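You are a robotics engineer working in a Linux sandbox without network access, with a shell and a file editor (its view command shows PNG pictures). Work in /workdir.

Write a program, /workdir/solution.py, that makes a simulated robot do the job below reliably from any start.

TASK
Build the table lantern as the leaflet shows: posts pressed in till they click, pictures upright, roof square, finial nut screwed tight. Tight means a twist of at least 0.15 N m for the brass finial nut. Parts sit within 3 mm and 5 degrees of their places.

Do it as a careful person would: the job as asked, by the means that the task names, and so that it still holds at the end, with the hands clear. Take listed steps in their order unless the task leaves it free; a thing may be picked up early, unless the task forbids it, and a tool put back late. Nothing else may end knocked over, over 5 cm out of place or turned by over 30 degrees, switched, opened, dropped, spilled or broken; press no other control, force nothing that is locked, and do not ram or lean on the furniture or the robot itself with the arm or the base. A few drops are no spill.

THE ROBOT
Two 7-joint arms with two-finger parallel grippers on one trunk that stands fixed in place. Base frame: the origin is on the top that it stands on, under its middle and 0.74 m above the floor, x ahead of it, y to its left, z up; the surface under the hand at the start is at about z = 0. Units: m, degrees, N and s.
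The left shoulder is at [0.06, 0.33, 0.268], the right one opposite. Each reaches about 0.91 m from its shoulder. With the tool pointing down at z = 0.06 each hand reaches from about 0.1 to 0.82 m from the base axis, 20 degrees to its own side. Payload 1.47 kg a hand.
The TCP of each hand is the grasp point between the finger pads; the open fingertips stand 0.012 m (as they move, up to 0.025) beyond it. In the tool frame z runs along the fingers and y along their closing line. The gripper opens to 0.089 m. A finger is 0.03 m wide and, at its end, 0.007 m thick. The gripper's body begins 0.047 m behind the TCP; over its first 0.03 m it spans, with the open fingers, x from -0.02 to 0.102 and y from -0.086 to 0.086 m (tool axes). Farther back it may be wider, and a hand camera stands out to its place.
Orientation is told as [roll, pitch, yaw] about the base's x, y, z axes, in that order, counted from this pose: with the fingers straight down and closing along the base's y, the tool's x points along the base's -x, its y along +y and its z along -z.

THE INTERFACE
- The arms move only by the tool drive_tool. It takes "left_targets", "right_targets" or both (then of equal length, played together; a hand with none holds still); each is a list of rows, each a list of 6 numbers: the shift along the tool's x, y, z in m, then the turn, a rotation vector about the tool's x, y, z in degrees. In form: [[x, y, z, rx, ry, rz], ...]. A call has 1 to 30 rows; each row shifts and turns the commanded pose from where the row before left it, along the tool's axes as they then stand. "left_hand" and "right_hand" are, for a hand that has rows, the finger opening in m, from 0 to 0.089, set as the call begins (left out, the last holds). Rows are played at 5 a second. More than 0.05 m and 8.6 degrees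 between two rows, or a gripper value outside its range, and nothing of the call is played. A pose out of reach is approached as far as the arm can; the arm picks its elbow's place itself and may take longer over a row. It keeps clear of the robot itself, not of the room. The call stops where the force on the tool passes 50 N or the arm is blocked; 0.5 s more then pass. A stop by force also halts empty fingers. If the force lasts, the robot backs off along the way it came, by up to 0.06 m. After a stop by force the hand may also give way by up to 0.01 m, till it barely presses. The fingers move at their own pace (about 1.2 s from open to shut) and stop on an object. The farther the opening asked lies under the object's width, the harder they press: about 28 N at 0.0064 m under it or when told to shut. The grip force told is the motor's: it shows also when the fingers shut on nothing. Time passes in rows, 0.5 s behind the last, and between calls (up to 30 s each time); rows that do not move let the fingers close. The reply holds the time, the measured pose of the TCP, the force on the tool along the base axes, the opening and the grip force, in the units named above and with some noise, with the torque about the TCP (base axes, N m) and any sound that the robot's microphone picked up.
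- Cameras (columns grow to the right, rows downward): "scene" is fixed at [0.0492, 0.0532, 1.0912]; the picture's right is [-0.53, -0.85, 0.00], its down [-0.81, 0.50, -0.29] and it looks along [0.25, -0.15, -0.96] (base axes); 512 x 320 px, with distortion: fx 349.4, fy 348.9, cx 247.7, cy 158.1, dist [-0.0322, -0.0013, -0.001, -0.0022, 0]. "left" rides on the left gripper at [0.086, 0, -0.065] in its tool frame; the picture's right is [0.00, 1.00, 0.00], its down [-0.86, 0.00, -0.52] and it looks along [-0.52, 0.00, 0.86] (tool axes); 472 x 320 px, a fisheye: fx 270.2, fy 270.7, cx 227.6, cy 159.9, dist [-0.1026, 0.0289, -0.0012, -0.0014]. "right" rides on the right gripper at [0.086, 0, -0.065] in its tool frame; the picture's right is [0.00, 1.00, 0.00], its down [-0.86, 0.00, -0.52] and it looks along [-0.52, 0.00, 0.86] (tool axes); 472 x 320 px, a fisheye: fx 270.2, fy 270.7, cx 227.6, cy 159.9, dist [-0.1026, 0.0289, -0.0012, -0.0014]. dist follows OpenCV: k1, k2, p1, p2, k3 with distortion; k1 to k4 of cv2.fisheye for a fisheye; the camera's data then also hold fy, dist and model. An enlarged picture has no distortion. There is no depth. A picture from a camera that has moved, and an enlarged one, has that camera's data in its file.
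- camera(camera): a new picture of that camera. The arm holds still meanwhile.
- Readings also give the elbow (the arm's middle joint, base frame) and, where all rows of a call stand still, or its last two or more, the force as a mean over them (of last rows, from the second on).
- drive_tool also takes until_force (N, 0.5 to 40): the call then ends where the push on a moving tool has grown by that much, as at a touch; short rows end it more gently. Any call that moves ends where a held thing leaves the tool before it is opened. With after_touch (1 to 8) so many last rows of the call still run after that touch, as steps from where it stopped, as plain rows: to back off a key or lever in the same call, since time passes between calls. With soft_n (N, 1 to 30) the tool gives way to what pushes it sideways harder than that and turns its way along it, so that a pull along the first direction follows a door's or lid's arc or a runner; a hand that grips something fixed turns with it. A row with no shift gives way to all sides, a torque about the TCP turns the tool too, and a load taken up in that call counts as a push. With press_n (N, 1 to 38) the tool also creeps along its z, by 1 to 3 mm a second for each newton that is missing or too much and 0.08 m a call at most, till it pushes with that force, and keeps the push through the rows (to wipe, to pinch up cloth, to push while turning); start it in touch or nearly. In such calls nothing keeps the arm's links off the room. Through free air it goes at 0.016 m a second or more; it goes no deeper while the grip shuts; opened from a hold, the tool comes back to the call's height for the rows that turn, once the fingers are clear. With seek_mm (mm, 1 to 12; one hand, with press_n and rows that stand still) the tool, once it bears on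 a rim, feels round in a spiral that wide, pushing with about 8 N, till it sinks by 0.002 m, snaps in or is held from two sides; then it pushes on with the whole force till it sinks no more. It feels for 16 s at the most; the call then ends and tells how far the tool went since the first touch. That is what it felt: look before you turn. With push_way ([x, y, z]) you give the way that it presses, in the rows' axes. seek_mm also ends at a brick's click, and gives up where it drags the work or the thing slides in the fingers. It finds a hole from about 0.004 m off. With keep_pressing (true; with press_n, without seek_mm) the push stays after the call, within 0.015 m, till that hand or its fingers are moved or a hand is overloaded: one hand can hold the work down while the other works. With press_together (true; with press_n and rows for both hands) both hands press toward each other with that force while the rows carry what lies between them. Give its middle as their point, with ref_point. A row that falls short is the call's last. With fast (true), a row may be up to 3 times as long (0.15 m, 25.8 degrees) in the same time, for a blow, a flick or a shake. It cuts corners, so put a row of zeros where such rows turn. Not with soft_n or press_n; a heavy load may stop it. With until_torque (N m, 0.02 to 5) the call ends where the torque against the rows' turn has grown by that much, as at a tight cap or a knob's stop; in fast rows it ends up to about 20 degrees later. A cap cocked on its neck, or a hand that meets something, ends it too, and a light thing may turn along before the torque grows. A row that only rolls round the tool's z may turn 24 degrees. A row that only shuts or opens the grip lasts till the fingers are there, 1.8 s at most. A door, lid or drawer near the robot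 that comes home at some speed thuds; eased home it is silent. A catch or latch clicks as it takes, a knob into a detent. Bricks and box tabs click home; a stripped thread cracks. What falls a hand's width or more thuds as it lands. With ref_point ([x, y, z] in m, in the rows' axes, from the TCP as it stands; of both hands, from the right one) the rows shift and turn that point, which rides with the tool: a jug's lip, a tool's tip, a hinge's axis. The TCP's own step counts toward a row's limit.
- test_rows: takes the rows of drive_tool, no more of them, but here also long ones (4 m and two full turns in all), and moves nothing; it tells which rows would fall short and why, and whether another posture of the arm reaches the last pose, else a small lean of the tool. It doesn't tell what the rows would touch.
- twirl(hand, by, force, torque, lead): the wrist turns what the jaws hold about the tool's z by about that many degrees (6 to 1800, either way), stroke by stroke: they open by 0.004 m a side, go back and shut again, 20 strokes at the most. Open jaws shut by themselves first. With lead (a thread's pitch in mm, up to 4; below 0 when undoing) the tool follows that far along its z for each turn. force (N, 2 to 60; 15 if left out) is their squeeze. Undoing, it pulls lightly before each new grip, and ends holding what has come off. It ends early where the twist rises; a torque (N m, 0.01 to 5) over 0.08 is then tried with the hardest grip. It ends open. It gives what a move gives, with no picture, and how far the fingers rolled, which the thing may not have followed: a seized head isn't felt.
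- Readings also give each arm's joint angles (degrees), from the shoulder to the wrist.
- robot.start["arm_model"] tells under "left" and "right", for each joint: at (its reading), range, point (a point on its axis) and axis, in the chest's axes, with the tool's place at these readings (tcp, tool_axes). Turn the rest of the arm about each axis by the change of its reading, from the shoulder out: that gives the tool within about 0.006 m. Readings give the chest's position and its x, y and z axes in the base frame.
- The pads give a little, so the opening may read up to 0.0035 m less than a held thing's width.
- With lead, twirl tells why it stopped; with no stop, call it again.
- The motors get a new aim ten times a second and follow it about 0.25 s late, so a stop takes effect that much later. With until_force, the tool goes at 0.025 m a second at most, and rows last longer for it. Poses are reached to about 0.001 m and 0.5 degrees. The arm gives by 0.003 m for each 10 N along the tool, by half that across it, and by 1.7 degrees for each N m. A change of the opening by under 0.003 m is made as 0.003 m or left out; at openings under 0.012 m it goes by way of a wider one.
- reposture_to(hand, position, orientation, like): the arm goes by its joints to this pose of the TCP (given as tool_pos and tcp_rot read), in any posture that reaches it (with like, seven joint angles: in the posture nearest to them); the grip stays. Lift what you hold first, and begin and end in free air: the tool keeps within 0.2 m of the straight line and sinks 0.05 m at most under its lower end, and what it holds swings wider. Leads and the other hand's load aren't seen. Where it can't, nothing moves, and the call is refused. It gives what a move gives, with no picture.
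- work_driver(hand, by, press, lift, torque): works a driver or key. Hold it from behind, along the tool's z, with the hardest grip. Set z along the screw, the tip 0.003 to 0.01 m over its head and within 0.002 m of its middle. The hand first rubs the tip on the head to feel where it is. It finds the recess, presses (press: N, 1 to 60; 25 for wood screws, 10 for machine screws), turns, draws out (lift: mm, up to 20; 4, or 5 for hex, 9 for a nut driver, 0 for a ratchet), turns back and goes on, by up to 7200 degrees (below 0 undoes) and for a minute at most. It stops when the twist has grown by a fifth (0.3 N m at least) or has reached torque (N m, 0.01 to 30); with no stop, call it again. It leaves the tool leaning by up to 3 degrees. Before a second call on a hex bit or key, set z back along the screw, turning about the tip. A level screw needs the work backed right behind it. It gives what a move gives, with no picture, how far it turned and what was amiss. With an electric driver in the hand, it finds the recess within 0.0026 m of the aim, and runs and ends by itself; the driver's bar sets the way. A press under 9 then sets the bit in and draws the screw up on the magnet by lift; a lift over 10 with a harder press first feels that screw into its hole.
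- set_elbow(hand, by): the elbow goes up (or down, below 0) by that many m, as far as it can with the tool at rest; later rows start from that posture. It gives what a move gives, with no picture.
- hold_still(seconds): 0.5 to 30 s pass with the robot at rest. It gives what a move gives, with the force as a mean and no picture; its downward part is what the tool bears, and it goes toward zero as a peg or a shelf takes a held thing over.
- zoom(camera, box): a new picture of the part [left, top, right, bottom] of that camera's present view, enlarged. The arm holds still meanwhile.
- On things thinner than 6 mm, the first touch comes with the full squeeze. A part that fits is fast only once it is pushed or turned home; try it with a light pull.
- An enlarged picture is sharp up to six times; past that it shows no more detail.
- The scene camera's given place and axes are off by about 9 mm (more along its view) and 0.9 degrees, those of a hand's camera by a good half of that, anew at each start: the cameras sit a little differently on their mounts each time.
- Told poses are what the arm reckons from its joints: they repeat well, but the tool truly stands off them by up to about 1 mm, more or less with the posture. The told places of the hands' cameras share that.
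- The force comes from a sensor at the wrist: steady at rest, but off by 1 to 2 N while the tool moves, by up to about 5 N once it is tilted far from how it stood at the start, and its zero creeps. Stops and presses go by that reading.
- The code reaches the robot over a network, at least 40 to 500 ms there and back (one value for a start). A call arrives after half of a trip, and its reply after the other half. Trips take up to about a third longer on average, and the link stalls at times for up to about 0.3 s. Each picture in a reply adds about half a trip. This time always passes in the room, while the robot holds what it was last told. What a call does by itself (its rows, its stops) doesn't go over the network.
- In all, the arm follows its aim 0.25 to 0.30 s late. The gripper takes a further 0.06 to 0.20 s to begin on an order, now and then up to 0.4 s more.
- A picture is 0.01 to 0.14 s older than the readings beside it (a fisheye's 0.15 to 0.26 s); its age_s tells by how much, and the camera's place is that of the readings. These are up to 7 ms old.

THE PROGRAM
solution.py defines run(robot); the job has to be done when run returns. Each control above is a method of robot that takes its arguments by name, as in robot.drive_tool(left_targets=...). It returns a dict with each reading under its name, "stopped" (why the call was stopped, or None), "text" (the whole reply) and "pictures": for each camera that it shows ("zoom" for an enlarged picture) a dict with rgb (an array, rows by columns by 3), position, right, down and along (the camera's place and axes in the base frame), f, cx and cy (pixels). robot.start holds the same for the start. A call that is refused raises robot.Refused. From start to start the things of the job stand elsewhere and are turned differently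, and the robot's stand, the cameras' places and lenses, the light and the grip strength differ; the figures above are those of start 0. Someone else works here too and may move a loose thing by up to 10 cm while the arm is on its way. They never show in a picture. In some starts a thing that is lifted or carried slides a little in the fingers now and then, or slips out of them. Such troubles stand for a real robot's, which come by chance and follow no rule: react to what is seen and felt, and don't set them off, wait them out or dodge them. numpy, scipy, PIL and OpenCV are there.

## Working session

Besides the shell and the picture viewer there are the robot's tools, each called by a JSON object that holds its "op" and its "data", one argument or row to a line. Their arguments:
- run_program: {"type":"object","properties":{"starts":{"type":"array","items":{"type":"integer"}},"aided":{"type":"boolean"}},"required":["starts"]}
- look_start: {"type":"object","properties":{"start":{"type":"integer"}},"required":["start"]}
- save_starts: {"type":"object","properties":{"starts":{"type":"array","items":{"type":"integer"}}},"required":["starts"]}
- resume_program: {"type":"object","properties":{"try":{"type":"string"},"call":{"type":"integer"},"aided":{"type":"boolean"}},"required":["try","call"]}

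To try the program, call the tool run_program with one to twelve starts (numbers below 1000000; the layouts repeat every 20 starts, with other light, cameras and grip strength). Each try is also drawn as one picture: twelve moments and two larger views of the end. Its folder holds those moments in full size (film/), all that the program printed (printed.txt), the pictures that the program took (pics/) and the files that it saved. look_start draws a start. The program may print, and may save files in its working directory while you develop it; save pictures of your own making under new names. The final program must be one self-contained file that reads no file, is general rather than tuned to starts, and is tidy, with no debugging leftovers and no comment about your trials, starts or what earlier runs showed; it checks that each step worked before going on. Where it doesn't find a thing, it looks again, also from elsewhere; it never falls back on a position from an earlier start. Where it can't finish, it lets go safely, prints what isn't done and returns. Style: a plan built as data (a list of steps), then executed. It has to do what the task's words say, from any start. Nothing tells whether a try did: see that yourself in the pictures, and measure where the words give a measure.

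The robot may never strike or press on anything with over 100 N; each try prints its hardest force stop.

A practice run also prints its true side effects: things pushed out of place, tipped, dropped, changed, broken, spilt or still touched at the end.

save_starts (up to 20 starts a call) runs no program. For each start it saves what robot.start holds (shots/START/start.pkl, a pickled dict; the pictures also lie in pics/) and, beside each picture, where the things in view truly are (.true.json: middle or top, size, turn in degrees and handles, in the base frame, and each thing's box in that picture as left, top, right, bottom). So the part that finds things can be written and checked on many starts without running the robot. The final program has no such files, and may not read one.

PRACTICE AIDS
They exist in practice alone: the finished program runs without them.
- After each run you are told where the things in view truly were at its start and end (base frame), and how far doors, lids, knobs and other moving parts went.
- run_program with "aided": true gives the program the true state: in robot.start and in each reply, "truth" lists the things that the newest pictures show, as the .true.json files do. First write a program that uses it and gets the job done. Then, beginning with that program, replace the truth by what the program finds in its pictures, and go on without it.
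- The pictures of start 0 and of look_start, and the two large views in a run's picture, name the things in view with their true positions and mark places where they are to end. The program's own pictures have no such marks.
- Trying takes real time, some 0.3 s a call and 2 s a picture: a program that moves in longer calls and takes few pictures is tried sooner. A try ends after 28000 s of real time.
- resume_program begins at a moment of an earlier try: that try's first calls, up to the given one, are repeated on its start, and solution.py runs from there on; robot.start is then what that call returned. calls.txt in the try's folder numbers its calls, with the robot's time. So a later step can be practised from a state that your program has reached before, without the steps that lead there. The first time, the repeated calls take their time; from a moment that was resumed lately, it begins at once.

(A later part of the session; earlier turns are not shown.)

```bash
cd /workdir; ls; ls dev dev/src; wc -l dev/src/*; cat dev/src/a_geom.py
```

```text
dev
pics
runs
shots
solution.py
start0
v
dev:
base.py
build.py
cal0l.npy
cal0r.npy
lay.py
m1.py
m2.py
m3.py
m4.py
m5.py
m6.py
m7.py
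mech1.py
mont.py
mounts.pkl
off.py
pr.py
src
state0.pkl
sv.py
t1.py
t10.py
t2.py
t3.py
t4.py
t5.py
t6.py
t7.py
t8.py
t9.py
truth.py
vis0.py

dev/src:
a_geom.py
b_vision.py
c_find.py
d_hand.py
e_job.py
z_dev.py
  279 dev/src/a_geom.py
  196 dev/src/b_vision.py
   71 dev/src/c_find.py
  148 dev/src/d_hand.py
  246 dev/src/e_job.py
   76 dev/src/z_dev.py
 1016 total
"""Builds the table lantern of the leaflet: socket, candle, posts, panels, top frame, roof, nut.

Parts are found in the hand cameras by colour and measured by fitting their edges. Each camera is
first calibrated on the lantern's base. Lengths are in metres, angles in radians unless named.
"""
import functools
import itertools
from collections import namedtuple

import cv2
import numpy as np
from scipy.spatial import ConvexHull
from scipy.spatial.transform import Rotation

DEG = np.pi / 180
QUARTER = np.pi / 2
MM = 0.001


class Trouble(Exception):
    """A step went wrong in a way that a fresh attempt may mend."""


# ---------------------------------------------------------------- poses (4 x 4 matrices)

def pose_of(position=(0, 0, 0), turn=(0, 0, 0)):
    pose = np.eye(4)
    pose[:3, :3] = Rotation.from_rotvec(np.array(turn, float)).as_matrix()
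    pose[:3, 3] = position
    return pose


def flat(x=0.0, y=0.0, z=0.0, yaw=0.0):
    return pose_of((x, y, z), (0, 0, yaw))


def inverse(pose):
    return np.linalg.inv(pose)


def carry(pose, points):
    return np.asarray(points, float) @ pose[:3, :3].T + pose[:3, 3]


def shifted(pose, shift):
    return pose_of(shift) @ pose


def raised(pose, height):
    return shifted(pose, (0, 0, height))


def turn_of(pose):
    return Rotation.from_matrix(pose[:3, :3]).as_rotvec()


def yaw_of(pose):
    return np.arctan2(pose[1, 0] - pose[0, 1], pose[0, 0] + pose[1, 1])


def lean_of(pose):
    return np.arccos(np.clip(pose[2, 2], -1, 1))


def wrap(angle, period=2 * np.pi):
    return (angle + period / 2) % period - period / 2


def apart(a, b):
    """Distance between two poses, seen from above."""
    return np.hypot(*(a[:2, 3] - b[:2, 3]))


DOWN = np.diag([-1.0, 1, -1, 1])        # the tool with its fingers down, closing along y
CORNERS = [(1, 1), (-1, 1), (-1, -1), (1, -1)]


# ---------------------------------------------------------------- shapes of the parts

def line(a, b, count, trim=0.1):
    """Samples of a straight edge: rows of point and direction."""
    a, b = np.array(a, float), np.array(b, float)
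    steps = np.linspace(trim, 1 - trim, count)[:, None]
    return np.hstack([a + (b - a) * steps, np.tile((b - a) / np.linalg.norm(b - a), (count, 1))])


def outline(half_x, half_y, z, count, at=(0, 0), trim=0.1):
    ends = [(at[0] + i * half_x, at[1] + j * half_y, z) for i, j in CORNERS]
    return np.vstack([line(ends[k - 1], ends[k], count, trim) for k in range(4)])


def ring(radius, z, count, at=(0, 0)):
    a = np.arange(count) * 2 * np.pi / count
    return np.column_stack([at[0] + radius * np.cos(a), at[1] + radius * np.sin(a), np.full(count, z),
                            -np.sin(a), np.cos(a), np.zeros(count)])


def block(half_x, half_y, low, high, at=(0, 0)):
    return np.array([(at[0] + i * half_x, at[1] + j * half_y, z) for i, j in CORNERS for z in (low, high)])


def drum(*levels, at=(0, 0)):
    """Corner points of a round body, from pairs of radius and height."""
    return np.vstack([ring(radius, z, 20, at)[:, :3] for radius, z in levels])


def skin_of(solid, spacing=6 * MM):
    """Points spread over the surface of a convex solid."""
    points = []
    for corners in solid[ConvexHull(solid).simplices]:
        count = int(np.ceil(np.linalg.norm(corners - np.roll(corners, 1, axis=0), axis=1).max() / spacing))
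        shares = np.array([(i, j, count - i - j) for i in range(count + 1) for j in range(count + 1 - i)])
        points.append(shares @ corners / count)
    points = np.vstack(points)
    return points[np.unique((points / spacing * 2).round(), axis=0, return_index=True)[1]]


def spots(xs, ys, zs):
    return np.array(list(itertools.product(xs, ys, zs)), float)


class Shape:
    """A rigid thing, given in mm: its sharp edges, its convex solids and its upright round walls.

    `probes` tell it by colour: each is a colour, points, and a weight that is negative where the colour
    should be absent.
    """

    def __init__(self, edges, solids, walls=(), probes=()):
        self.probes = [(colour, points[:, :3] * MM, weight) for colour, points, weight in probes]
        self.edges = np.vstack(edges) * [MM, MM, MM, 1, 1, 1] if edges else np.zeros((0, 6))
        self.walls = [np.array(wall) * MM for wall in walls]
        self.solids = [solid * MM for solid in solids]
        self.faces = [np.unique(ConvexHull(solid).equations.round(7), axis=0) for solid in self.solids]
        self.points = np.vstack(self.solids)
        self.top = self.points[:, 2].max()
        self.radius = np.hypot(*self.points[:, :2].T).max()

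    def skin(self):
        return np.vstack([skin_of(solid) for solid in self.solids])

    def samples(self, eye):
        """The edges, with the outlines of the round walls as they show from the eye."""
        rows = [self.edges]
        for radius, low, high in self.walls:
            spread = np.arccos(min(1.0, radius / (np.hypot(*eye[:2]) + 1e-9)))
            if np.hypot(*eye[:2]) > 0.15 * abs(eye[2] - high) + radius:
                for a in np.arctan2(eye[1], eye[0]) + np.array([-spread, spread]):
                    x, y = radius * np.cos(a), radius * np.sin(a)
                    rows.append(line((x, y, low), (x, y, high), 8))
        return np.vstack(rows)

    def hides(self, points, eye):
        """Which of the points lie behind this shape, seen from the eye; all in its own frame."""
        hidden = np.zeros(len(points), bool)
        for faces in self.faces:
            start = points @ faces[:, :3].T + faces[:, 3] + 0.25 * MM
            slope = (eye - points) @ faces[:, :3].T
            cross = -start / np.where(np.abs(slope) < 1e-12, 1e-12, slope)
            enters = np.where(slope < 0, cross, 0).max(axis=1)
            leaves = np.where(slope >= 0, cross, 1).min(axis=1)
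            hidden |= np.maximum(enters, 0) < np.minimum(leaves, 1)
        return hidden


class Group:
    """Several shapes fixed to one another, used like one. Only edges within the `levels` count."""

    def __init__(self, items, levels=(-1, 1)):
        self.items, self.levels = list(items), levels
        count = sum(bool(shape.probes) for shape, _ in self.items)
        self.probes = [(colour, carry(pose, points), weight / count)
                       for shape, pose in self.items for colour, points, weight in shape.probes]
        self.points = np.vstack([carry(pose, shape.points) for shape, pose in self.items])
        self.top = self.points[:, 2].max()
        self.radius = np.hypot(*self.points[:, :2].T).max()

    @property
    def skin(self):
        return np.vstack([carry(pose, shape.skin) for shape, pose in self.items])

    def samples(self, eye):
        rows = [(shape.samples(carry(inverse(pose), eye)), pose) for shape, pose in self.items]
        edges = np.vstack([np.hstack([carry(pose, e[:, :3]), e[:, 3:] @ pose[:3, :3].T]) for e, pose in rows])
        return edges[(edges[:, 2] >= self.levels[0]) & (edges[:, 2] <= self.levels[1])]

    def hides(self, points, eye):
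        return np.any([shape.hides(carry(inverse(pose), points), carry(inverse(pose), eye))
                       for shape, pose in self.items], axis=0)


def post_edges():
    edges = [ring(2.2, 167, 10), ring(4, 163, 12), outline(6, 6, 0, 4)]
    for i, j in CORNERS:
        edges.append(outline(3.2, 3.2, 153.7, 3, at=(5.8 * i, 5.8 * j), trim=0.25))
        edges.append(line((8.8 * i, 8.8 * j, 14), (8.8 * i, 8.8 * j, 154), 14, 0.03))
        edges.append(line((6 * i, 6 * j, 0), (6 * i, 6 * j, 14), 3))
        edges.append(line((3 * i, 9 * j, 14), (9 * i, 9 * j, 14), 2, 0.3))
        edges.append(line((9 * i, 3 * j, 14), (9 * i, 9 * j, 14), 2, 0.3))
    return edges


HOLES = [(50 * i, 50 * j) for i, j in CORNERS]
BASE = Shape([outline(68, 68, 30, 16, trim=0.05), ring(24, 30, 32)]
             + [outline(6.3, 6.3, 30, 4, hole, 0.25) for hole in HOLES],
             [block(68, 68, 12, 30), block(75, 75, 0, 12)],
             probes=[("red", np.vstack([outline(61, 61, 30, 5), ring(35, 30, 12)]), 1),
                     ("red", outline(84, 84, 30, 5), -0.6), ("red", ring(12, 20, 6), -0.4)])
SOCKET = Shape([ring(23, 34, 40), ring(20, 34, 40), ring(23, 1.5, 40)],
               [drum((23, 1.5), (23, 34), (22, 0))], walls=[(23, 2, 34)],
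               probes=[("brass", np.vstack([ring(18, 30, 10), ring(8, 20, 3)]), 1), ("brass", ring(36, 20, 10), -1)])
CANDLE = Shape([ring(17.2, 61, 40), ring(18.5, 1.5, 40)],
               [drum((17.5, 0), (18.5, 1.5), (18.5, 58), (17.2, 61)), drum((2, 61), (4, 68), (0.5, 80))],
               walls=[(18.5, 2, 58)],
               probes=[("white", np.vstack([ring(12, 60, 8), ring(8, 30, 4)]), 1), ("white", ring(34, 40, 10), -1)])
POST = Shape(post_edges(),
             [block(6, 6, 0, 14), block(5, 5, 14, 154), drum((4, 154), (4, 163), (2.2, 167))]
             + [block(3.2, 3.2, 14, 154, (5.8 * i, 5.8 * j)) for i, j in CORNERS], walls=[(4, 154, 163)],
             probes=[("brown", spots([0], [0], range(40, 150, 16)), 1), ("brown", ring(24, 136, 8), -0.5),
                     ("brown", ring(24, 56, 8), -0.5)])
PANEL = Shape([line((-44.5, 2 * j, z), (44.5, 2 * j, z), 16, 0.03) for j in (-1, 1) for z in (0, 139)]
              + [line((44.5 * i, -2, z), (44.5 * i, 2, z), 4, 0.25) for i in (-1, 1) for z in (0, 139)]
              + [line((44.5 * i, 2 * j, 0), (44.5 * i, 2 * j, 139), 14, 0.03) for i, j in CORNERS],
              [block(44.5, 2, 0, 139)],
              probes=[("red", spots([-36, -12, 12, 36], [-3, 3], [136]), 1), ("red", spots([-42, 42], [0], [88, 112]), 0.5),
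                      ("red", spots([-24, 0, 24], [-22, 22], [136]), -1), ("red", spots([-58, 58], [0], [112, 136]), -0.4)])
FRAME = Shape([outline(64, 64, 16, 16, trim=0.05), outline(64, 64, 0, 8), ring(2.7, 72, 12)]
              + [outline(14, 36, 16, 8, (26 * i, 0)) for i in (-1, 1)]
              + [ring(4.8, 16, 12, hole) for hole in HOLES],
              [block(12, 64, 0, 16, (x, 0)) for x in (-52, 0, 52)]
              + [block(64, 14, 0, 16, (0, y)) for y in (-50, 50)] + [drum((3, 16), (3, 72))], walls=[(3, 16, 71)],
              probes=[("red", outline(56, 56, 16, 5), 1), ("red", outline(76, 76, 16, 5), -0.6),
                      ("red", spots([-26, 26], [-20, 0, 20], [8]), -0.4)])
ROOF = Shape([outline(75, 75, 4, 20, trim=0.03), ring(4, 44, 16), ring(15, 44, 16)],
             [np.vstack([block(75, 75, 0, 4), block(18, 18, 27, 28)]), drum((15, 28), (15, 44))],
             probes=[("black", np.vstack([outline(68, 68, 8, 5), ring(40, 20, 8)]), 1), ("black", outline(86, 86, 0, 5), -1)])
NUT = Shape([ring(12.8, 0, 36), ring(12.8, 17, 36), ring(2, 30, 8)],
            [drum((12.8, 0), (12.8, 17), (9, 24), (2, 30))], walls=[(12.8, 0, 17)],
            probes=[("brass", ring(6, 14, 6), 1), ("brass", ring(22, 14, 10), -1)])
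POST_HOLDER = Shape([outline(100, 30, 22, 16)], [block(100, 30, 0, 22)],
                    probes=[("brown", spots([-125, 125], [0], [56, 136]), -1)])
PANEL_HOLDER = Shape([outline(50, 95, 30, 16)], [block(50, 95, 0, 30)],
                     probes=[("red", spots([-30, 0, 30], [-124, -116, 116, 124], [144]), -2)])
LEAFLET = Shape([line((-97, -210, 0), (-97, 210, 0), 30)],
                [np.vstack([block(97, 210, 0, 2), block(2, 210, 263, 265, (55, 0))])],
                probes=[("white", spots([-97 + 0.57 * z], range(-200, 201, 50), [z]), 1 / 3) for z in (10, 60, 120)]
                + [("white", spots([-112], range(-200, 201, 50), [0]), -0.5), ("white", spots([-80, -60], [-225, 225], [40]), -0.5)])
POST_RACK = Group([(POST_HOLDER, flat())] + [(POST, flat(x, 0, 0.008)) for x in (-0.075, -0.025, 0.025, 0.075)])
PANEL_RACK = Group([(PANEL_HOLDER, flat())] + [(PANEL, flat(0, y, 0.006)) for y in (-0.072, -0.024, 0.024, 0.072)])


def fingertip(opening):
    """How far the fingertips stand beyond the TCP."""
    return 0.0255 - 0.0135 * ((opening - 0.012) / 0.077) ** 2


def finger_shape(opening):
    """The fingers in the tool's frame, a little swollen, for telling what they hide."""
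    gap, tip = opening / 2 / MM, fingertip(opening) / MM
    solids = []
    for side in (-1, 1):
        solids.append(block(17, 5, tip - 44, tip + 2, (0, side * (gap + 4))))
        solids.append(block(14, 9, tip - 50, tip - 2, (0, side * (gap + 9))))
        solids.append(block(19, 45, -60, tip - 38, (0, side * (gap + 41))))
    return Shape([], solids + [block(37, 60, -120, -44)])


def room_for(tool, opening, points):
    """How far the points stay from the gripper, and from all the space behind it."""
    half, tip = opening / 2, fingertip(opening)
    boxes = [(-0.016, 0.016, half + 0.009, tip), (-0.016, 0.016, half + 0.019, tip - 0.025),
             (-0.02, 0.02, half + 0.036, tip - 0.048), (-0.037, 0.037, min(half + 0.05, 0.087), -0.04),
             (0, 0.108, 0.03, -0.047), (-0.057, 0.05, 0.055, -0.08)]
    x, y, z = carry(inverse(tool), points).T
    return min(np.linalg.norm(np.maximum([np.maximum(back - x, x - front), np.abs(y) - side, z - end], 0), axis=0).min()
               for back, front, side, end in boxes)
```

```bash
cd /workdir; cat dev/src/b_vision.py dev/src/c_find.py
```

```text
# ---------------------------------------------------------------- pictures and edge fitting

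Item = namedtuple("Item", "shape pose")
Fit = namedtuple("Fit", "pose score count")

SLIDE = (0, 1, 5)                       # freedoms of a pose: shifts along x, y, z, then turns about them
SPOT = (0, 1)


class View:
    """A picture with its camera, whose `told` pose is corrected by `mount`."""

    def __init__(self, picture, told, mount, in_front=()):
        self.told = told
        self.focal = np.array([picture["f"], picture.get("fy", picture["f"])])
        self.centre = np.array([picture["cx"], picture["cy"]])
        self.fisheye = picture["dist"] if picture.get("model") == "fisheye" else None
        self.rgb = np.asarray(picture["rgb"])
        self.size = np.array(self.rgb.shape[1::-1])
        self.tone = 16 * np.sqrt(self.rgb.astype(np.float32) + 8)
        self.smooth = cv2.GaussianBlur(self.tone, (0, 0), 1.0)
        self.in_front, self.maps = list(in_front), {}
        self.set_mount(mount)

    def set_mount(self, mount):
        self.pose = self.told @ pose_of(mount[:3], mount[3:])
        self.eye = self.pose[:3, 3]

    def project(self, points):
        local = (points - self.eye) @ self.pose[:3, :3]
        if self.fisheye is None:
            scale = 1 / np.maximum(local[..., 2], 1e-6)
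        else:
            radius = np.hypot(local[..., 0], local[..., 1]) + 1e-12
            angle = np.minimum(np.arctan2(radius, local[..., 2]), 1.4)
            scale = angle * np.polyval([*self.fisheye[::-1], 1], angle ** 2) / radius
        return local[..., :2] * scale[..., None] * self.focal + self.centre

    def pixel_size(self, point):
        return np.linalg.norm(point - self.eye) / self.focal[0]

    def shows(self, points, items=()):
        """Which of the points are in the picture and behind none of the items."""
        pixels = self.project(points)
        seen = np.all((pixels > 4) & (pixels < self.size - 5), axis=1)
        for shape, pose in [*items, *self.in_front]:
            back = inverse(pose)
            seen[seen] = ~shape.hides(carry(back, points[seen]), carry(back, self.eye))
        return seen

    def visible_edges(self, item, others):
        """The item's edge samples that show, in its own frame."""
        edges = item.shape.samples(carry(inverse(item.pose), self.eye))
        return edges[self.shows(carry(item.pose, edges[:, :3]), [item, *others])]

    def project_edges(self, edges, pose):
        """Pixels of the edge samples, and the edges' normals in the picture."""
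        pixels = self.project(carry(pose, edges[:, :3]))
        along = self.project(carry(pose, edges[:, :3] + 0.1 * MM * edges[:, 3:])) - pixels
        along /= np.linalg.norm(along, axis=1, keepdims=True) + 1e-12
        return pixels, along[:, ::-1] * [-1, 1]

    def edge_offsets(self, pixels, normals, spread):
        """How far along each normal the likeliest edge lies, and how strong it is."""
        steps = np.arange(-2 * spread - 2, 2 * spread + 2.1, 0.5)
        across = pixels[:, None] + normals[:, None] * steps[None, :, None]
        profile = sum(sample(self.smooth, across + k * (normals[:, ::-1] * [1, -1])[:, None]) for k in (-2, 0, 2))
        slope = np.linalg.norm(profile[:, 2:] - profile[:, :-2], axis=2) / 3
        before, here, after, steps = slope[:, :-2], slope[:, 1:-1], slope[:, 2:], steps[2:-2]
        merit = ((here >= before) & (here > after)) * here ** 0.7 * np.exp(-0.5 * (steps / spread) ** 2)
        best = np.arange(len(pixels)), merit.argmax(axis=1)
        bend = np.minimum(before[best] - 2 * here[best] + after[best], -1e-6)
        offset = steps[best[1]] + np.clip(0.25 * (before[best] - after[best]) / bend, -0.5, 0.5)
        return offset, here[best] * (merit[best] > 0)

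    def edge_maps(self, blur):
        """Edge strength across each of eight directions."""
        if blur in self.maps:
            return self.maps[blur]
        image = cv2.GaussianBlur(self.tone, (0, 0), max(1.0, blur / 2))
        dx, dy = (cv2.Sobel(image, cv2.CV_32F, *order) / 8 for order in ((1, 0), (0, 1)))
        maps = []
        for a in np.arange(8) * np.pi / 8:
            across = np.linalg.norm(dx * np.cos(a) + dy * np.sin(a), axis=2)
            along = np.linalg.norm(dy * np.cos(a) - dx * np.sin(a), axis=2)
            strength = np.maximum(across - 0.5 * along, 0)
            maps.append(cv2.GaussianBlur(strength / (strength + 5), (0, 0), blur / 2))
        return self.maps.setdefault(blur, np.array(maps))


def sample(image, pixels):
    pixels = pixels.astype(np.float32)
    return cv2.remap(image, pixels[..., 0], pixels[..., 1], cv2.INTER_LINEAR, borderMode=cv2.BORDER_REPLICATE)


def nudged(pose, change, pivot):
    """The pose shifted and turned in its own axes, about its point `pivot`."""
    return pose @ pose_of(np.add(pivot, change[:3]), change[3:]) @ pose_of(np.negative(pivot))


def grid_search(views, item, others, spans, pivot):
    """The pose, within the span of each freedom, at which the item's edges meet most edges."""
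    reach = np.linalg.norm(item.shape.points - pivot, axis=1).max()
    levers = [1, 1, 1, reach, reach, item.shape.radius]
    travel = np.array([spans[k] * levers[k] for k in spans])
    pixel = min(view.pixel_size(carry(item.pose, pivot)) for view in views)
    step = max(0.5 * MM, pixel, (np.prod(2 * travel) / 3000) ** (1 / len(spans)))
    axes = [np.linspace(-spans[k], spans[k], 2 * int(np.ceil(t / step)) + 1) for k, t in zip(spans, travel)]
    changes = np.zeros((np.prod([len(axis) for axis in axes]), 6))
    changes[:, list(spans)] = list(itertools.product(*axes))
    turns = Rotation.from_rotvec(changes[:, 3:]).as_matrix()
    total = np.zeros(len(changes))
    for view in views:
        edges = view.visible_edges(item, others)
        if len(edges) == 0:
            continue
        normals = view.project_edges(edges, item.pose)[1]
        way = np.round(np.arctan2(normals[:, 1], normals[:, 0]) * 8 / np.pi).astype(int) % 8
        maps = view.edge_maps(max(1, round(0.7 * step / view.pixel_size(carry(item.pose, pivot)))))
        points = (edges[:, :3] - pivot) @ turns.transpose(0, 2, 1) + (pivot + changes[:, None, :3])
        pixels = np.clip(view.project(carry(item.pose, points)).round(), 0, view.size - 1).astype(int)
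        total += maps[way, pixels[..., 1], pixels[..., 0]].sum(axis=1)
    return nudged(item.pose, changes[total.argmax()], pivot), step


def edge_weights(offsets, strengths, spread):
    return np.clip(strengths / 8 - 0.2, 0, 1) / (1 + (2 * offsets / spread) ** 2) ** 2


def fit(views, item, spans, others=(), pivot=(0, 0, 0)):
    """Fits an item to the pictures. `spans` tells, for each freedom that it has, how far it may be off.

    The score is the share of its visible edges that the pictures bear out.
    """
    pivot, free = np.array(pivot, float), list(spans)
    pose, step = grid_search(views, item, others, spans, pivot)
    prior = np.diag([1 / spans[k] ** 2 for k in free])
    moved = np.zeros(len(free))
    for turn, slack in enumerate(np.geomspace(step, 0.3 * MM, 7)):
        if turn % 3 == 0:
            shown = [(view, view.visible_edges(Item(item.shape, pose), others)) for view in views]
            shown = [(view, edges) for view, edges in shown if len(edges)]
        normal, pull, borne = prior.copy(), -prior @ moved, []
        for view, edges in shown:
            spread = max(1.5, slack / view.pixel_size(carry(pose, pivot)))
            pixels, normals = view.project_edges(edges, pose)
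            offsets, strengths = view.edge_offsets(pixels, normals, spread)
            slopes = np.column_stack([
                ((view.project(carry(nudged(pose, np.eye(6)[k] * 1e-5, pivot), edges[:, :3])) - pixels)
                 * normals).sum(axis=1) / 1e-5 for k in free])
            weighted = slopes.T * edge_weights(offsets, strengths, spread)
            normal, pull = normal + weighted @ slopes, pull + weighted @ offsets
            borne += list((np.abs(offsets) < spread) & (strengths > 2.5))
        change = np.zeros(6)
        change[free] = np.linalg.solve(normal, pull)
        moved += change[free]
        pose = nudged(pose, change, pivot)
    return Fit(pose, float(np.mean(borne)) if borne else 0.0, len(borne))


def calibrate(views, sightings):
    """The camera's mount and the base's pose that agree best with all the views of the base.

    `sightings` holds the base's pose as fitted to each view alone. The arm is allowed a small error of
    its own in each view. Returns the mount, the pose and the share of the edges that were borne out.
    """
    yaw = yaw_of(sightings[0])
    start = np.array([0, 0, 0, 0, 0, 0, *sightings[0][:2, 3], yaw, *np.zeros(3 * len(views))])
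    prior = np.diag(1 / np.array([4 * MM] * 3 + [0.4 * DEG] * 3 + [1] * 3 + [0.1 * MM] * 3 * len(views)) ** 2)
    x = start.copy()

    def pose_in(k, x):
        views[k].set_mount(x[:6])
        return shifted(flat(x[6], x[7], 0, x[8]), x[9 + 3 * k:12 + 3 * k])

    for turn in range(5):
        normal, pull, borne = prior.copy(), prior @ (start - x), []
        for k, view in enumerate(views):
            seen = pose_in(k, x) if turn else sightings[k] @ flat(yaw=round((yaw - yaw_of(sightings[k])) / QUARTER) * QUARTER)
            edges = view.visible_edges(Item(BASE, seen), ())
            pixels, normals = view.project_edges(edges, seen)
            offsets, strengths = view.edge_offsets(pixels, normals, 2.0)
            targets = pixels + normals * offsets[:, None]

            def misses(x):
                points = carry(pose_in(k, x), edges[:, :3])
                return ((targets - view.project(points)) * normals).sum(axis=1)

            slopes = np.column_stack([(misses(x - 1e-6 * unit) - misses(x)) / 1e-6 for unit in np.eye(len(x))])
            weighted = slopes.T * edge_weights(offsets, strengths, 2.0)
            normal, pull = normal + weighted @ slopes, pull + weighted @ misses(x)
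            borne += list((np.abs(offsets) < 1.5) & (strengths > 2.5))
        x += np.linalg.solve(normal, pull)
    return x[:6], flat(x[6], x[7], 0, x[8]), float(np.mean(borne))


# ---------------------------------------------------------------- finding things on the table

CELL = 4 * MM
GRID = np.stack(np.meshgrid(np.arange(-0.04, 0.84, CELL), np.arange(-0.8, 0.6, CELL), indexing="ij"), axis=2)
COLOURS = ("red", "brown", "brass", "white", "black")


def ramp(value, low, high):
    return np.clip((value - low) / (high - low), 0, 1)


def colour_maps(view):
    """How much each pixel has of each colour, judged against the table's; the last map tells if it counts."""
    logs = np.log(view.rgb.astype(np.float32) + 6)
    shades = np.dstack([logs[..., 0] - logs[..., 1], logs[..., 1] - logs[..., 2], logs.mean(axis=2)])
    table = spots(np.arange(0.1, 0.55, 0.02), np.arange(-0.66, 0.45, 0.02), [0])
    shades -= np.median(sample(shades, view.project(table[view.shows(table)])[None])[0], axis=0)
    warm, yellow, light = shades.transpose(2, 0, 1)
    glare = ramp(view.rgb[..., 1].astype(np.float32), 225, 245) * ramp(view.rgb[..., 0].astype(np.float32), 245, 252)
    counts = np.ones_like(light)
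    for shape, pose in view.in_front:
        for solid in shape.solids:
            pixels = view.project(carry(pose, skin_of(solid, 0.02)))
            cv2.fillConvexPoly(counts, cv2.convexHull(pixels.astype(np.int32)), 0)
    maps = [ramp(warm - 0.5 * yellow, 0.06, 0.16),
            ramp(-light, 0.4, 0.8) * ramp(warm, 0.06, 0.16),
            np.maximum(ramp(yellow, 0.25, 0.55) * ramp(yellow - warm, 0.15, 0.45), glare),
            ramp(-yellow, 0.04, 0.1) * ramp(-warm, 0.02, 0.06) * ramp(light, -0.6, -0.3),
            ramp(-light, 0.4, 0.8) * ramp(warm, 0.25, 0.15) * ramp(yellow, 0.4, 0.2), 1]
    return np.array([cv2.GaussianBlur(counts * colour, (0, 0), 0.8) for colour in maps])


class Survey:
    """Wide pictures of the table, laid over one another level by level."""

    def __init__(self, views):
        self.views, self.maps, self.layers = views, [colour_maps(view) for view in views], {}

    def layer(self, z):
        """The share of the pictures that show each colour at each cell, at about the given height."""
        level = round(z / 0.008)
        if level not in self.layers:
            points = np.dstack([GRID, np.full(GRID.shape[:2], level * 0.008)])
            total = 0
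            for view, maps in zip(self.views, self.maps):
                pixels = view.project(points).astype(np.float32)
                total = total + np.array([cv2.remap(image, pixels, None, cv2.INTER_LINEAR) for image in maps])
            self.layers[level] = dict(zip(COLOURS, total[:-1] / np.maximum(total[-1], 1.3)))
        return self.layers[level]

    def candidates(self, shape, period, taken):
        """Scores and poses at which the shape's colours show, the best first, clear of the `taken` items."""
        yaws = np.arange(0, period - DEG, 1.5 * CELL / shape.radius) if period > 45 * DEG else [0.0]
        scores = np.zeros((len(yaws), *GRID.shape[:2]), np.float32)
        rows, columns = GRID.shape[:2]
        for score, yaw in zip(scores, yaws):
            for colour, points, weight in shape.probes:
                for x, y, z in carry(flat(yaw=yaw), points):
                    i, j = round(x / CELL), round(y / CELL)
                    part = self.layer(z)[colour][max(i, 0):rows + min(i, 0), max(j, 0):columns + min(j, 0)]
                    score[max(-i, 0):rows - max(i, 0), max(-j, 0):columns - max(j, 0)] += part * (weight / len(points))
        best, turn = scores.max(axis=0), scores.argmax(axis=0)
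        for other, pose in taken:
            cells = (carry(pose, other.points)[:, 1::-1] - GRID[0, 0, ::-1]) / CELL
            cv2.fillConvexPoly(best, cv2.convexHull(cells.round().astype(np.int32)), 0)
        while best.max() > 0:
            cell = np.unravel_index(best.argmax(), best.shape)
            yield best[cell], flat(*GRID[cell], 0, yaws[turn[cell]])
            best[np.linalg.norm(GRID - GRID[cell], axis=2) < 0.03] = 0
```

```bash
cd /workdir; cat dev/src/d_hand.py; cat dev/src/z_dev.py; cat dev/build.py
```

```text
# ---------------------------------------------------------------- a hand

STILL = [0.0] * 6
OPEN = 0.089


class Hand:
    """One arm with its gripper and its camera."""

    def __init__(self, robot, name):
        self.robot, self.name = robot, name
        self.side = 1 if name == "left" else -1
        self.shoulder = np.array([0.06, 0.33 * self.side])
        self.mount = np.zeros(6)
        self.read(robot.start)
        self.aim, self.readings = self.pose, 1
        picture = robot.start["pictures"][name]
        axes = Rotation.from_matrix(np.column_stack([picture["right"], picture["down"], picture["along"]]))
        self.lens = View(picture, pose_of(picture["position"], axes.as_rotvec()), self.mount)
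        self.camera = inverse(self.pose) @ self.lens.told
        self.load = None                # what it holds, as an Item in the tool's frame

    def read(self, reply):
        turn = Rotation.from_euler("xyz", reply[self.name + "_tcp_rot"], degrees=True).as_rotvec()
        self.pose = pose_of(reply[self.name + "_tool_pos"], turn) @ DOWN
        self.opening = reply[self.name + "_opening"]
        self.joints = np.array(reply[self.name + "_joint angles"]) * DEG
        self.force = np.array(reply[self.name + "_force"])
        self.torque = np.array(reply[self.name + "_torque"])
        self.stopped, self.text = reply["stopped"], reply["text"]

    def held(self):
        return Item(self.load.shape, self.pose @ self.load.pose)

    def polar(self, tool):
        """A tool pose as radius, bearing and height from the shoulder, the wrist's twist, and the lean."""
        x, y = tool[:2, 3] - self.shoulder
        bearing, yaw = np.arctan2(y, x), yaw_of(tool @ DOWN)
        twist = self.side * (yaw - bearing) % (2 * np.pi)
        return np.array([np.hypot(x, y), bearing, tool[2, 3], twist, *turn_of(flat(yaw=-yaw) @ tool @ DOWN)])

    def from_polar(self, polar):
        radius, bearing, z, twist = polar[:4]
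        x, y = self.shoulder + radius * np.array([np.cos(bearing), np.sin(bearing)])
        return flat(x, y, z, bearing + self.side * twist) @ pose_of(turn=polar[4:]) @ DOWN

    def arc(self, start, goal, step=0.04):
        """Poses from start to goal that swing round the shoulder and keep the wrist within its range."""
        a, b = self.polar(start), self.polar(goal)
        if abs(wrap(a[3])) < 45 * DEG and np.allclose(start[:3, :3], self.aim[:3, :3]):
            a[3] = wrap(a[3]) + 2 * np.pi * (self.joints[6] > 0)
        d = b - a
        length = np.linalg.norm([d[0], d[1] * max(a[0], b[0]), d[2]])
        turning = np.hypot(d[1] + self.side * d[3], np.linalg.norm(d[4:]))
        count = int(np.ceil(max(length / step, turning / (7.5 * DEG), 1)))
        return [self.from_polar(a + d * k / count) for k in range(1, count + 1)]

    @staticmethod
    def straight(start, goal, step=0.02):
        shift, turn = goal[:3, 3] - start[:3, 3], turn_of(inverse(start) @ goal)
        count = int(np.ceil(max(np.linalg.norm(shift) / step, np.linalg.norm(turn) / (5 * DEG), 1)))
        return [shifted(start, shift * k / count) @ pose_of(turn=turn * k / count) for k in range(1, count + 1)]

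    def rows_along(self, path):
        steps = [inverse(a) @ b for a, b in zip([self.aim] + path, path)]
        return [[*map(float, step[:3, 3]), *map(float, turn_of(step) / DEG)] for step in steps]

    def follow(self, path, opening=None, **options):
        """Drives the tool through the poses. Tells whether it got to the last one.

        The rows count from the commanded pose, which is not told: `aim` keeps track of it.
        """
        if opening is not None:
            options[self.name + "_hand"] = float(np.clip(opening, 0, OPEN))
        for first in range(0, len(path), 30):
            start, part = self.aim, path[first:first + 30]
            self.read(self.robot.drive_tool(**{self.name + "_targets": self.rows_along(part)}, **options))
            if self.stopped and "as much as was asked" in self.stopped:
                way = part[-1][:3, 3] - start[:3, 3]
                self.aim = shifted(start, way * (way @ (self.pose - start)[:3, 3]) / (way @ way))
                return False
            miss = inverse(part[-1]) @ self.pose
            if self.stopped or np.linalg.norm(miss[:3, 3]) > 6 * MM or np.linalg.norm(turn_of(miss)) > 2 * DEG:
                self.aim, self.readings = self.pose, 1
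                return False
            self.aim, self.readings = part[-1], self.readings + 1
            if np.linalg.norm(self.force) < 3:
                share = 1 / min(self.readings, 6)
                self.aim = self.aim @ pose_of(miss[:3, 3] * share * 1.3, turn_of(miss) * share)
        return True

    def move(self, goal, step=0.02, rest=0, **options):
        return self.follow(self.straight(self.aim, goal, step) + [goal] * rest, **options)

    def sink(self, depth, force, step=0.004):
        """Goes straight down until the push grows by `force`, by `depth` at the most."""
        return self.move(raised(self.aim, -depth), step, until_force=force)

    def depth(self):
        """How far the fingers and what they hold reach below the TCP."""
        return max(0.0255, carry(self.load.pose, self.load.shape.points)[:, 2].max() if self.load else 0)

    def route(self, goal, floor):
        """Poses that lead to the goal: up, across with everything above the height `floor`, and down."""
        height = floor + self.depth()
        up, over = (raised(pose, max(0, height - pose[2, 3])) for pose in (self.aim, goal))
        rise = self.straight(self.aim, up, 0.03) if up[2, 3] > self.aim[2, 3] + 2 * MM else []
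        return rise + self.arc(up, over) + self.straight(over, goal, 0.03)

    def reaches(self, path):
        """Whether the arm can follow the path."""
        path = path[::-1][::max(1, len(path) // 8)][::-1]
        return "fall short" not in self.robot.test_rows(**{self.name + "_targets": self.rows_along(path)})["text"]

    def grip(self, opening):
        self.follow([self.aim] * 2, opening)

    def rest(self, seconds=0.5):
        self.read(self.robot.hold_still(seconds=seconds))

    def eyeing(self, point, distance, twist, pitch=0.0, off_axis=10 * DEG):
        """A tool pose from which the camera sees the point, `off_axis` away from the fingers."""
        bearing = np.arctan2(*(point[:2] - self.shoulder)[::-1])
        tool = flat(yaw=bearing + self.side * twist) @ pose_of(turn=(0, pitch, 0)) @ DOWN
        sight = carry(tool @ self.camera, distance * np.array([0, -np.sin(off_axis), np.cos(off_axis)]))
        return shifted(tool, point - sight)

    def view_from(self, tool):
        """The camera's model for a tool pose, good for projecting only."""
        self.lens.told = tool @ self.camera
        self.lens.set_mount(self.mount)
        return self.lens

    def look(self, points=None, margin=0.01):
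        """A picture, enlarged to the given points if there are any."""
        if points is None:
            picture = self.robot.camera(camera=self.name)["pictures"][self.name]
        else:
            lens = self.view_from(self.pose)
            pixels = np.clip(lens.project(points), 0, lens.size)
            half = max(30, np.ptp(pixels, axis=0).max() / 2 + margin / lens.pixel_size(points.mean(axis=0)))
            half = np.minimum(half, lens.size / 2)
            middle = np.clip((pixels.min(axis=0) + pixels.max(axis=0)) / 2, half, lens.size - half)
            box = [int(v) for v in (*(middle - half), *(middle + half))]
            picture = self.robot.zoom(camera=self.name, box=box)["pictures"]["zoom"]
        return View(picture, self.pose @ self.camera, self.mount, [Item(finger_shape(self.opening), self.pose)])




# ================================================================ DEV ONLY
import pickle as _pk, os as _os, time as _time
_fit, _n = fit, [0]
def overlay(view, item, others=(), col=(0, 255, 0), im=None):
    if im is None: im = cv2.resize((255 * (view.rgb / 255.) ** 0.7).astype('uint8'), None, fx=1.5, fy=1.5, interpolation=cv2.INTER_CUBIC)
    e = view.visible_edges(item, others)
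    for u in view.project(carry(item.pose, e[:, :3])):
        cv2.circle(im, tuple(int(round((c * 1.5 + .25) * 16)) for c in u), 18, col, -1, cv2.LINE_AA, 4)
    return im
def shape_name(s):
    if isinstance(s, Group): return '+'.join(dict.fromkeys(shape_name(i.shape)[:4] for i in s.items))
    return next((k for k, v in globals().items() if v is s), '?')
def show(p): return f"[{p[0,3]*1e3:.1f} {p[1,3]*1e3:.1f} {p[2,3]*1e3:.1f} | {np.round(turn_of(flat(yaw=-yaw_of(p))@p)[:2]/DEG,1)} yaw {yaw_of(p)/DEG:.1f}]"
SAVE_FITS = True
def fit(views, item, spans, others=(), pivot=(0, 0, 0)):
    r = _fit(views, item, spans, others, pivot)
    if SAVE_FITS and getattr(views[0], 'tag', None) is not None:
        tag = views[0].tag; _n[0] += 1
        d = inverse(item.pose) @ r.pose; piv = np.array(pivot, float)
        print(f"    fit {tag} {shape_name(item.shape)} {show(r.pose)} d={np.round((carry(d,piv)-piv)*1e3,1)} {np.round(turn_of(d)/DEG,1)} score {r.score:.2f} n {r.count}")
        _os.makedirs('fits', exist_ok=True)
        name = f'fits/{tag}.jpg'
        if _os.path.exists(name): name = f'fits/{tag}_{_n[0]}.jpg'
        cv2.imwrite(name, overlay(views[0], Item(item.shape, r.pose), others)[..., ::-1])
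    return r
_look = Hand.look
def _look2(self, *a, **k):
    v = _look(self, *a, **k); v.tag = self.robot.n; return v
Hand.look = _look2
class Spy:
    def __init__(s, robot):
        s._r = robot; s.start = robot.start; s.Refused = robot.Refused; s.n = 0; s.truth = {}
        s.f = open('log.pkl', 'wb'); _pk.dump(('start', {}, robot.start), s.f)
    def __getattr__(s, name):
        def call(**k):
            try: r = getattr(s._r, name)(**k)
            except s.Refused as e:
                _pk.dump((name, k, ('refused', str(e))), s.f); s.f.flush(); print('   REFUSED', name, e); raise
            s.n += 1; _pk.dump((name, k, r), s.f); s.f.flush()
            if 'truth' in r: s.last_truth = r['truth']
            if name == 'test_rows' and 'every row' not in r['text']: print(f'  #{s.n} test:', r['text'][:260])
            if name not in ('zoom', 'camera', 'test_rows'):
                h = k.get('hand') or ('left' if 'left_targets' in k else 'right' if 'right_targets' in k else getattr(s, 'h', 'left')); s.h = h
                opts = ' '.join(f'{a}={round(b,4) if isinstance(b,float) else b}' for a, b in k.items() if not a.endswith('targets') and a != 'hand')
                extra = ' / '.join(l for l in r['text'].split('\n') if not l.startswith(('left_', 'right_', 'chest', 'clock', 'left joints', 'right joints', 'head pan')))
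                extra = extra.replace("the force on the tool changed by as much as was asked", "FORCE").replace("; the commanded pose now lies on the row's line, as far along as the tool got", "")
                print(f"  #{s.n} {r['clock']:.0f}s {name[:5]} {h[0]}{len(k.get(h+'_targets',[]))} {opts} p={np.round(np.array(r[h+'_tool_pos'])*1e3,1).tolist()} r={r[h+'_tcp_rot']} F={r[h+'_force']} T={r[h+'_torque']} o={r[h+'_opening']*1e3:.1f} g={r[h+'_gripper_force']} J={[round(j) for j in r[h+'_joint angles']]} {extra}".replace(', ', ','))
            return r
        return call
def _dump(items): return [(shape_name(s), p) for s, p in items]
def _undump(items): return [Item(globals()[s], p) for s, p in items]
def save_job(job, name, **more):
    _os.makedirs('states', exist_ok=True)
    _pk.dump(dict(n=job.robot.n, base=job.base, loose=_dump(job.loose), built=_dump(job.built), more=more,
                  hands=[dict(mount=h.mount, aim=h.aim, trust=h.readings, camera=h.camera, load=h.load and _dump([h.load])) for h in job.hands]), open(f'states/{name}.pkl', 'wb'))
    print(f'=== state {name} at call {job.robot.n}')
def load_job(robot, path, start):
    st = _pk.load(open(path, 'rb')); now = robot.start
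    robot.start = _pk.load(open(f'/workdir/shots/{start % 20}/start.pkl', 'rb')) if isinstance(start, int) else _pk.load(open(start, 'rb'))[2]
    job = Job(robot); job.base, job.loose, job.built = st['base'], _undump(st['loose']), _undump(st['built']); robot.n = st['n']
    for h, d in zip(job.hands, st['hands']):
        h.read(now); h.mount, h.aim, h.readings, h.camera, h.load = d['mount'], d['aim'], d['trust'], d['camera'], d['load'] and _undump(d['load'])[0]
    return job, st['more']
_run = run
def run(robot):
    t = _time.process_time()
    import contextlib
    with open('dev.txt', 'w', buffering=1) as f, contextlib.redirect_stdout(f):
        try: _run(Spy(robot))
        finally:
            print('cpu', round(_time.process_time() - t))
    for l in open('dev.txt'):
        if not l.startswith((' ', 'CAL', 'STEP', '===')): print(l[:200].rstrip())

import sys,glob
parts=sorted(glob.glob('/workdir/dev/src/[a-y]_*.py'))
src=''.join(open(p).read() for p in parts)
extra=[a for a in sys.argv[1:] if a.endswith('.py')]
for e in extra: src+='\n'+open(e).read()
if 'final' not in sys.argv: src+=open('/workdir/dev/src/z_dev.py').read()
compile(src,'solution.py','exec')
open('/workdir/solution.py','w').write(src)
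print('built',len(src.split('\n')),'lines')
```

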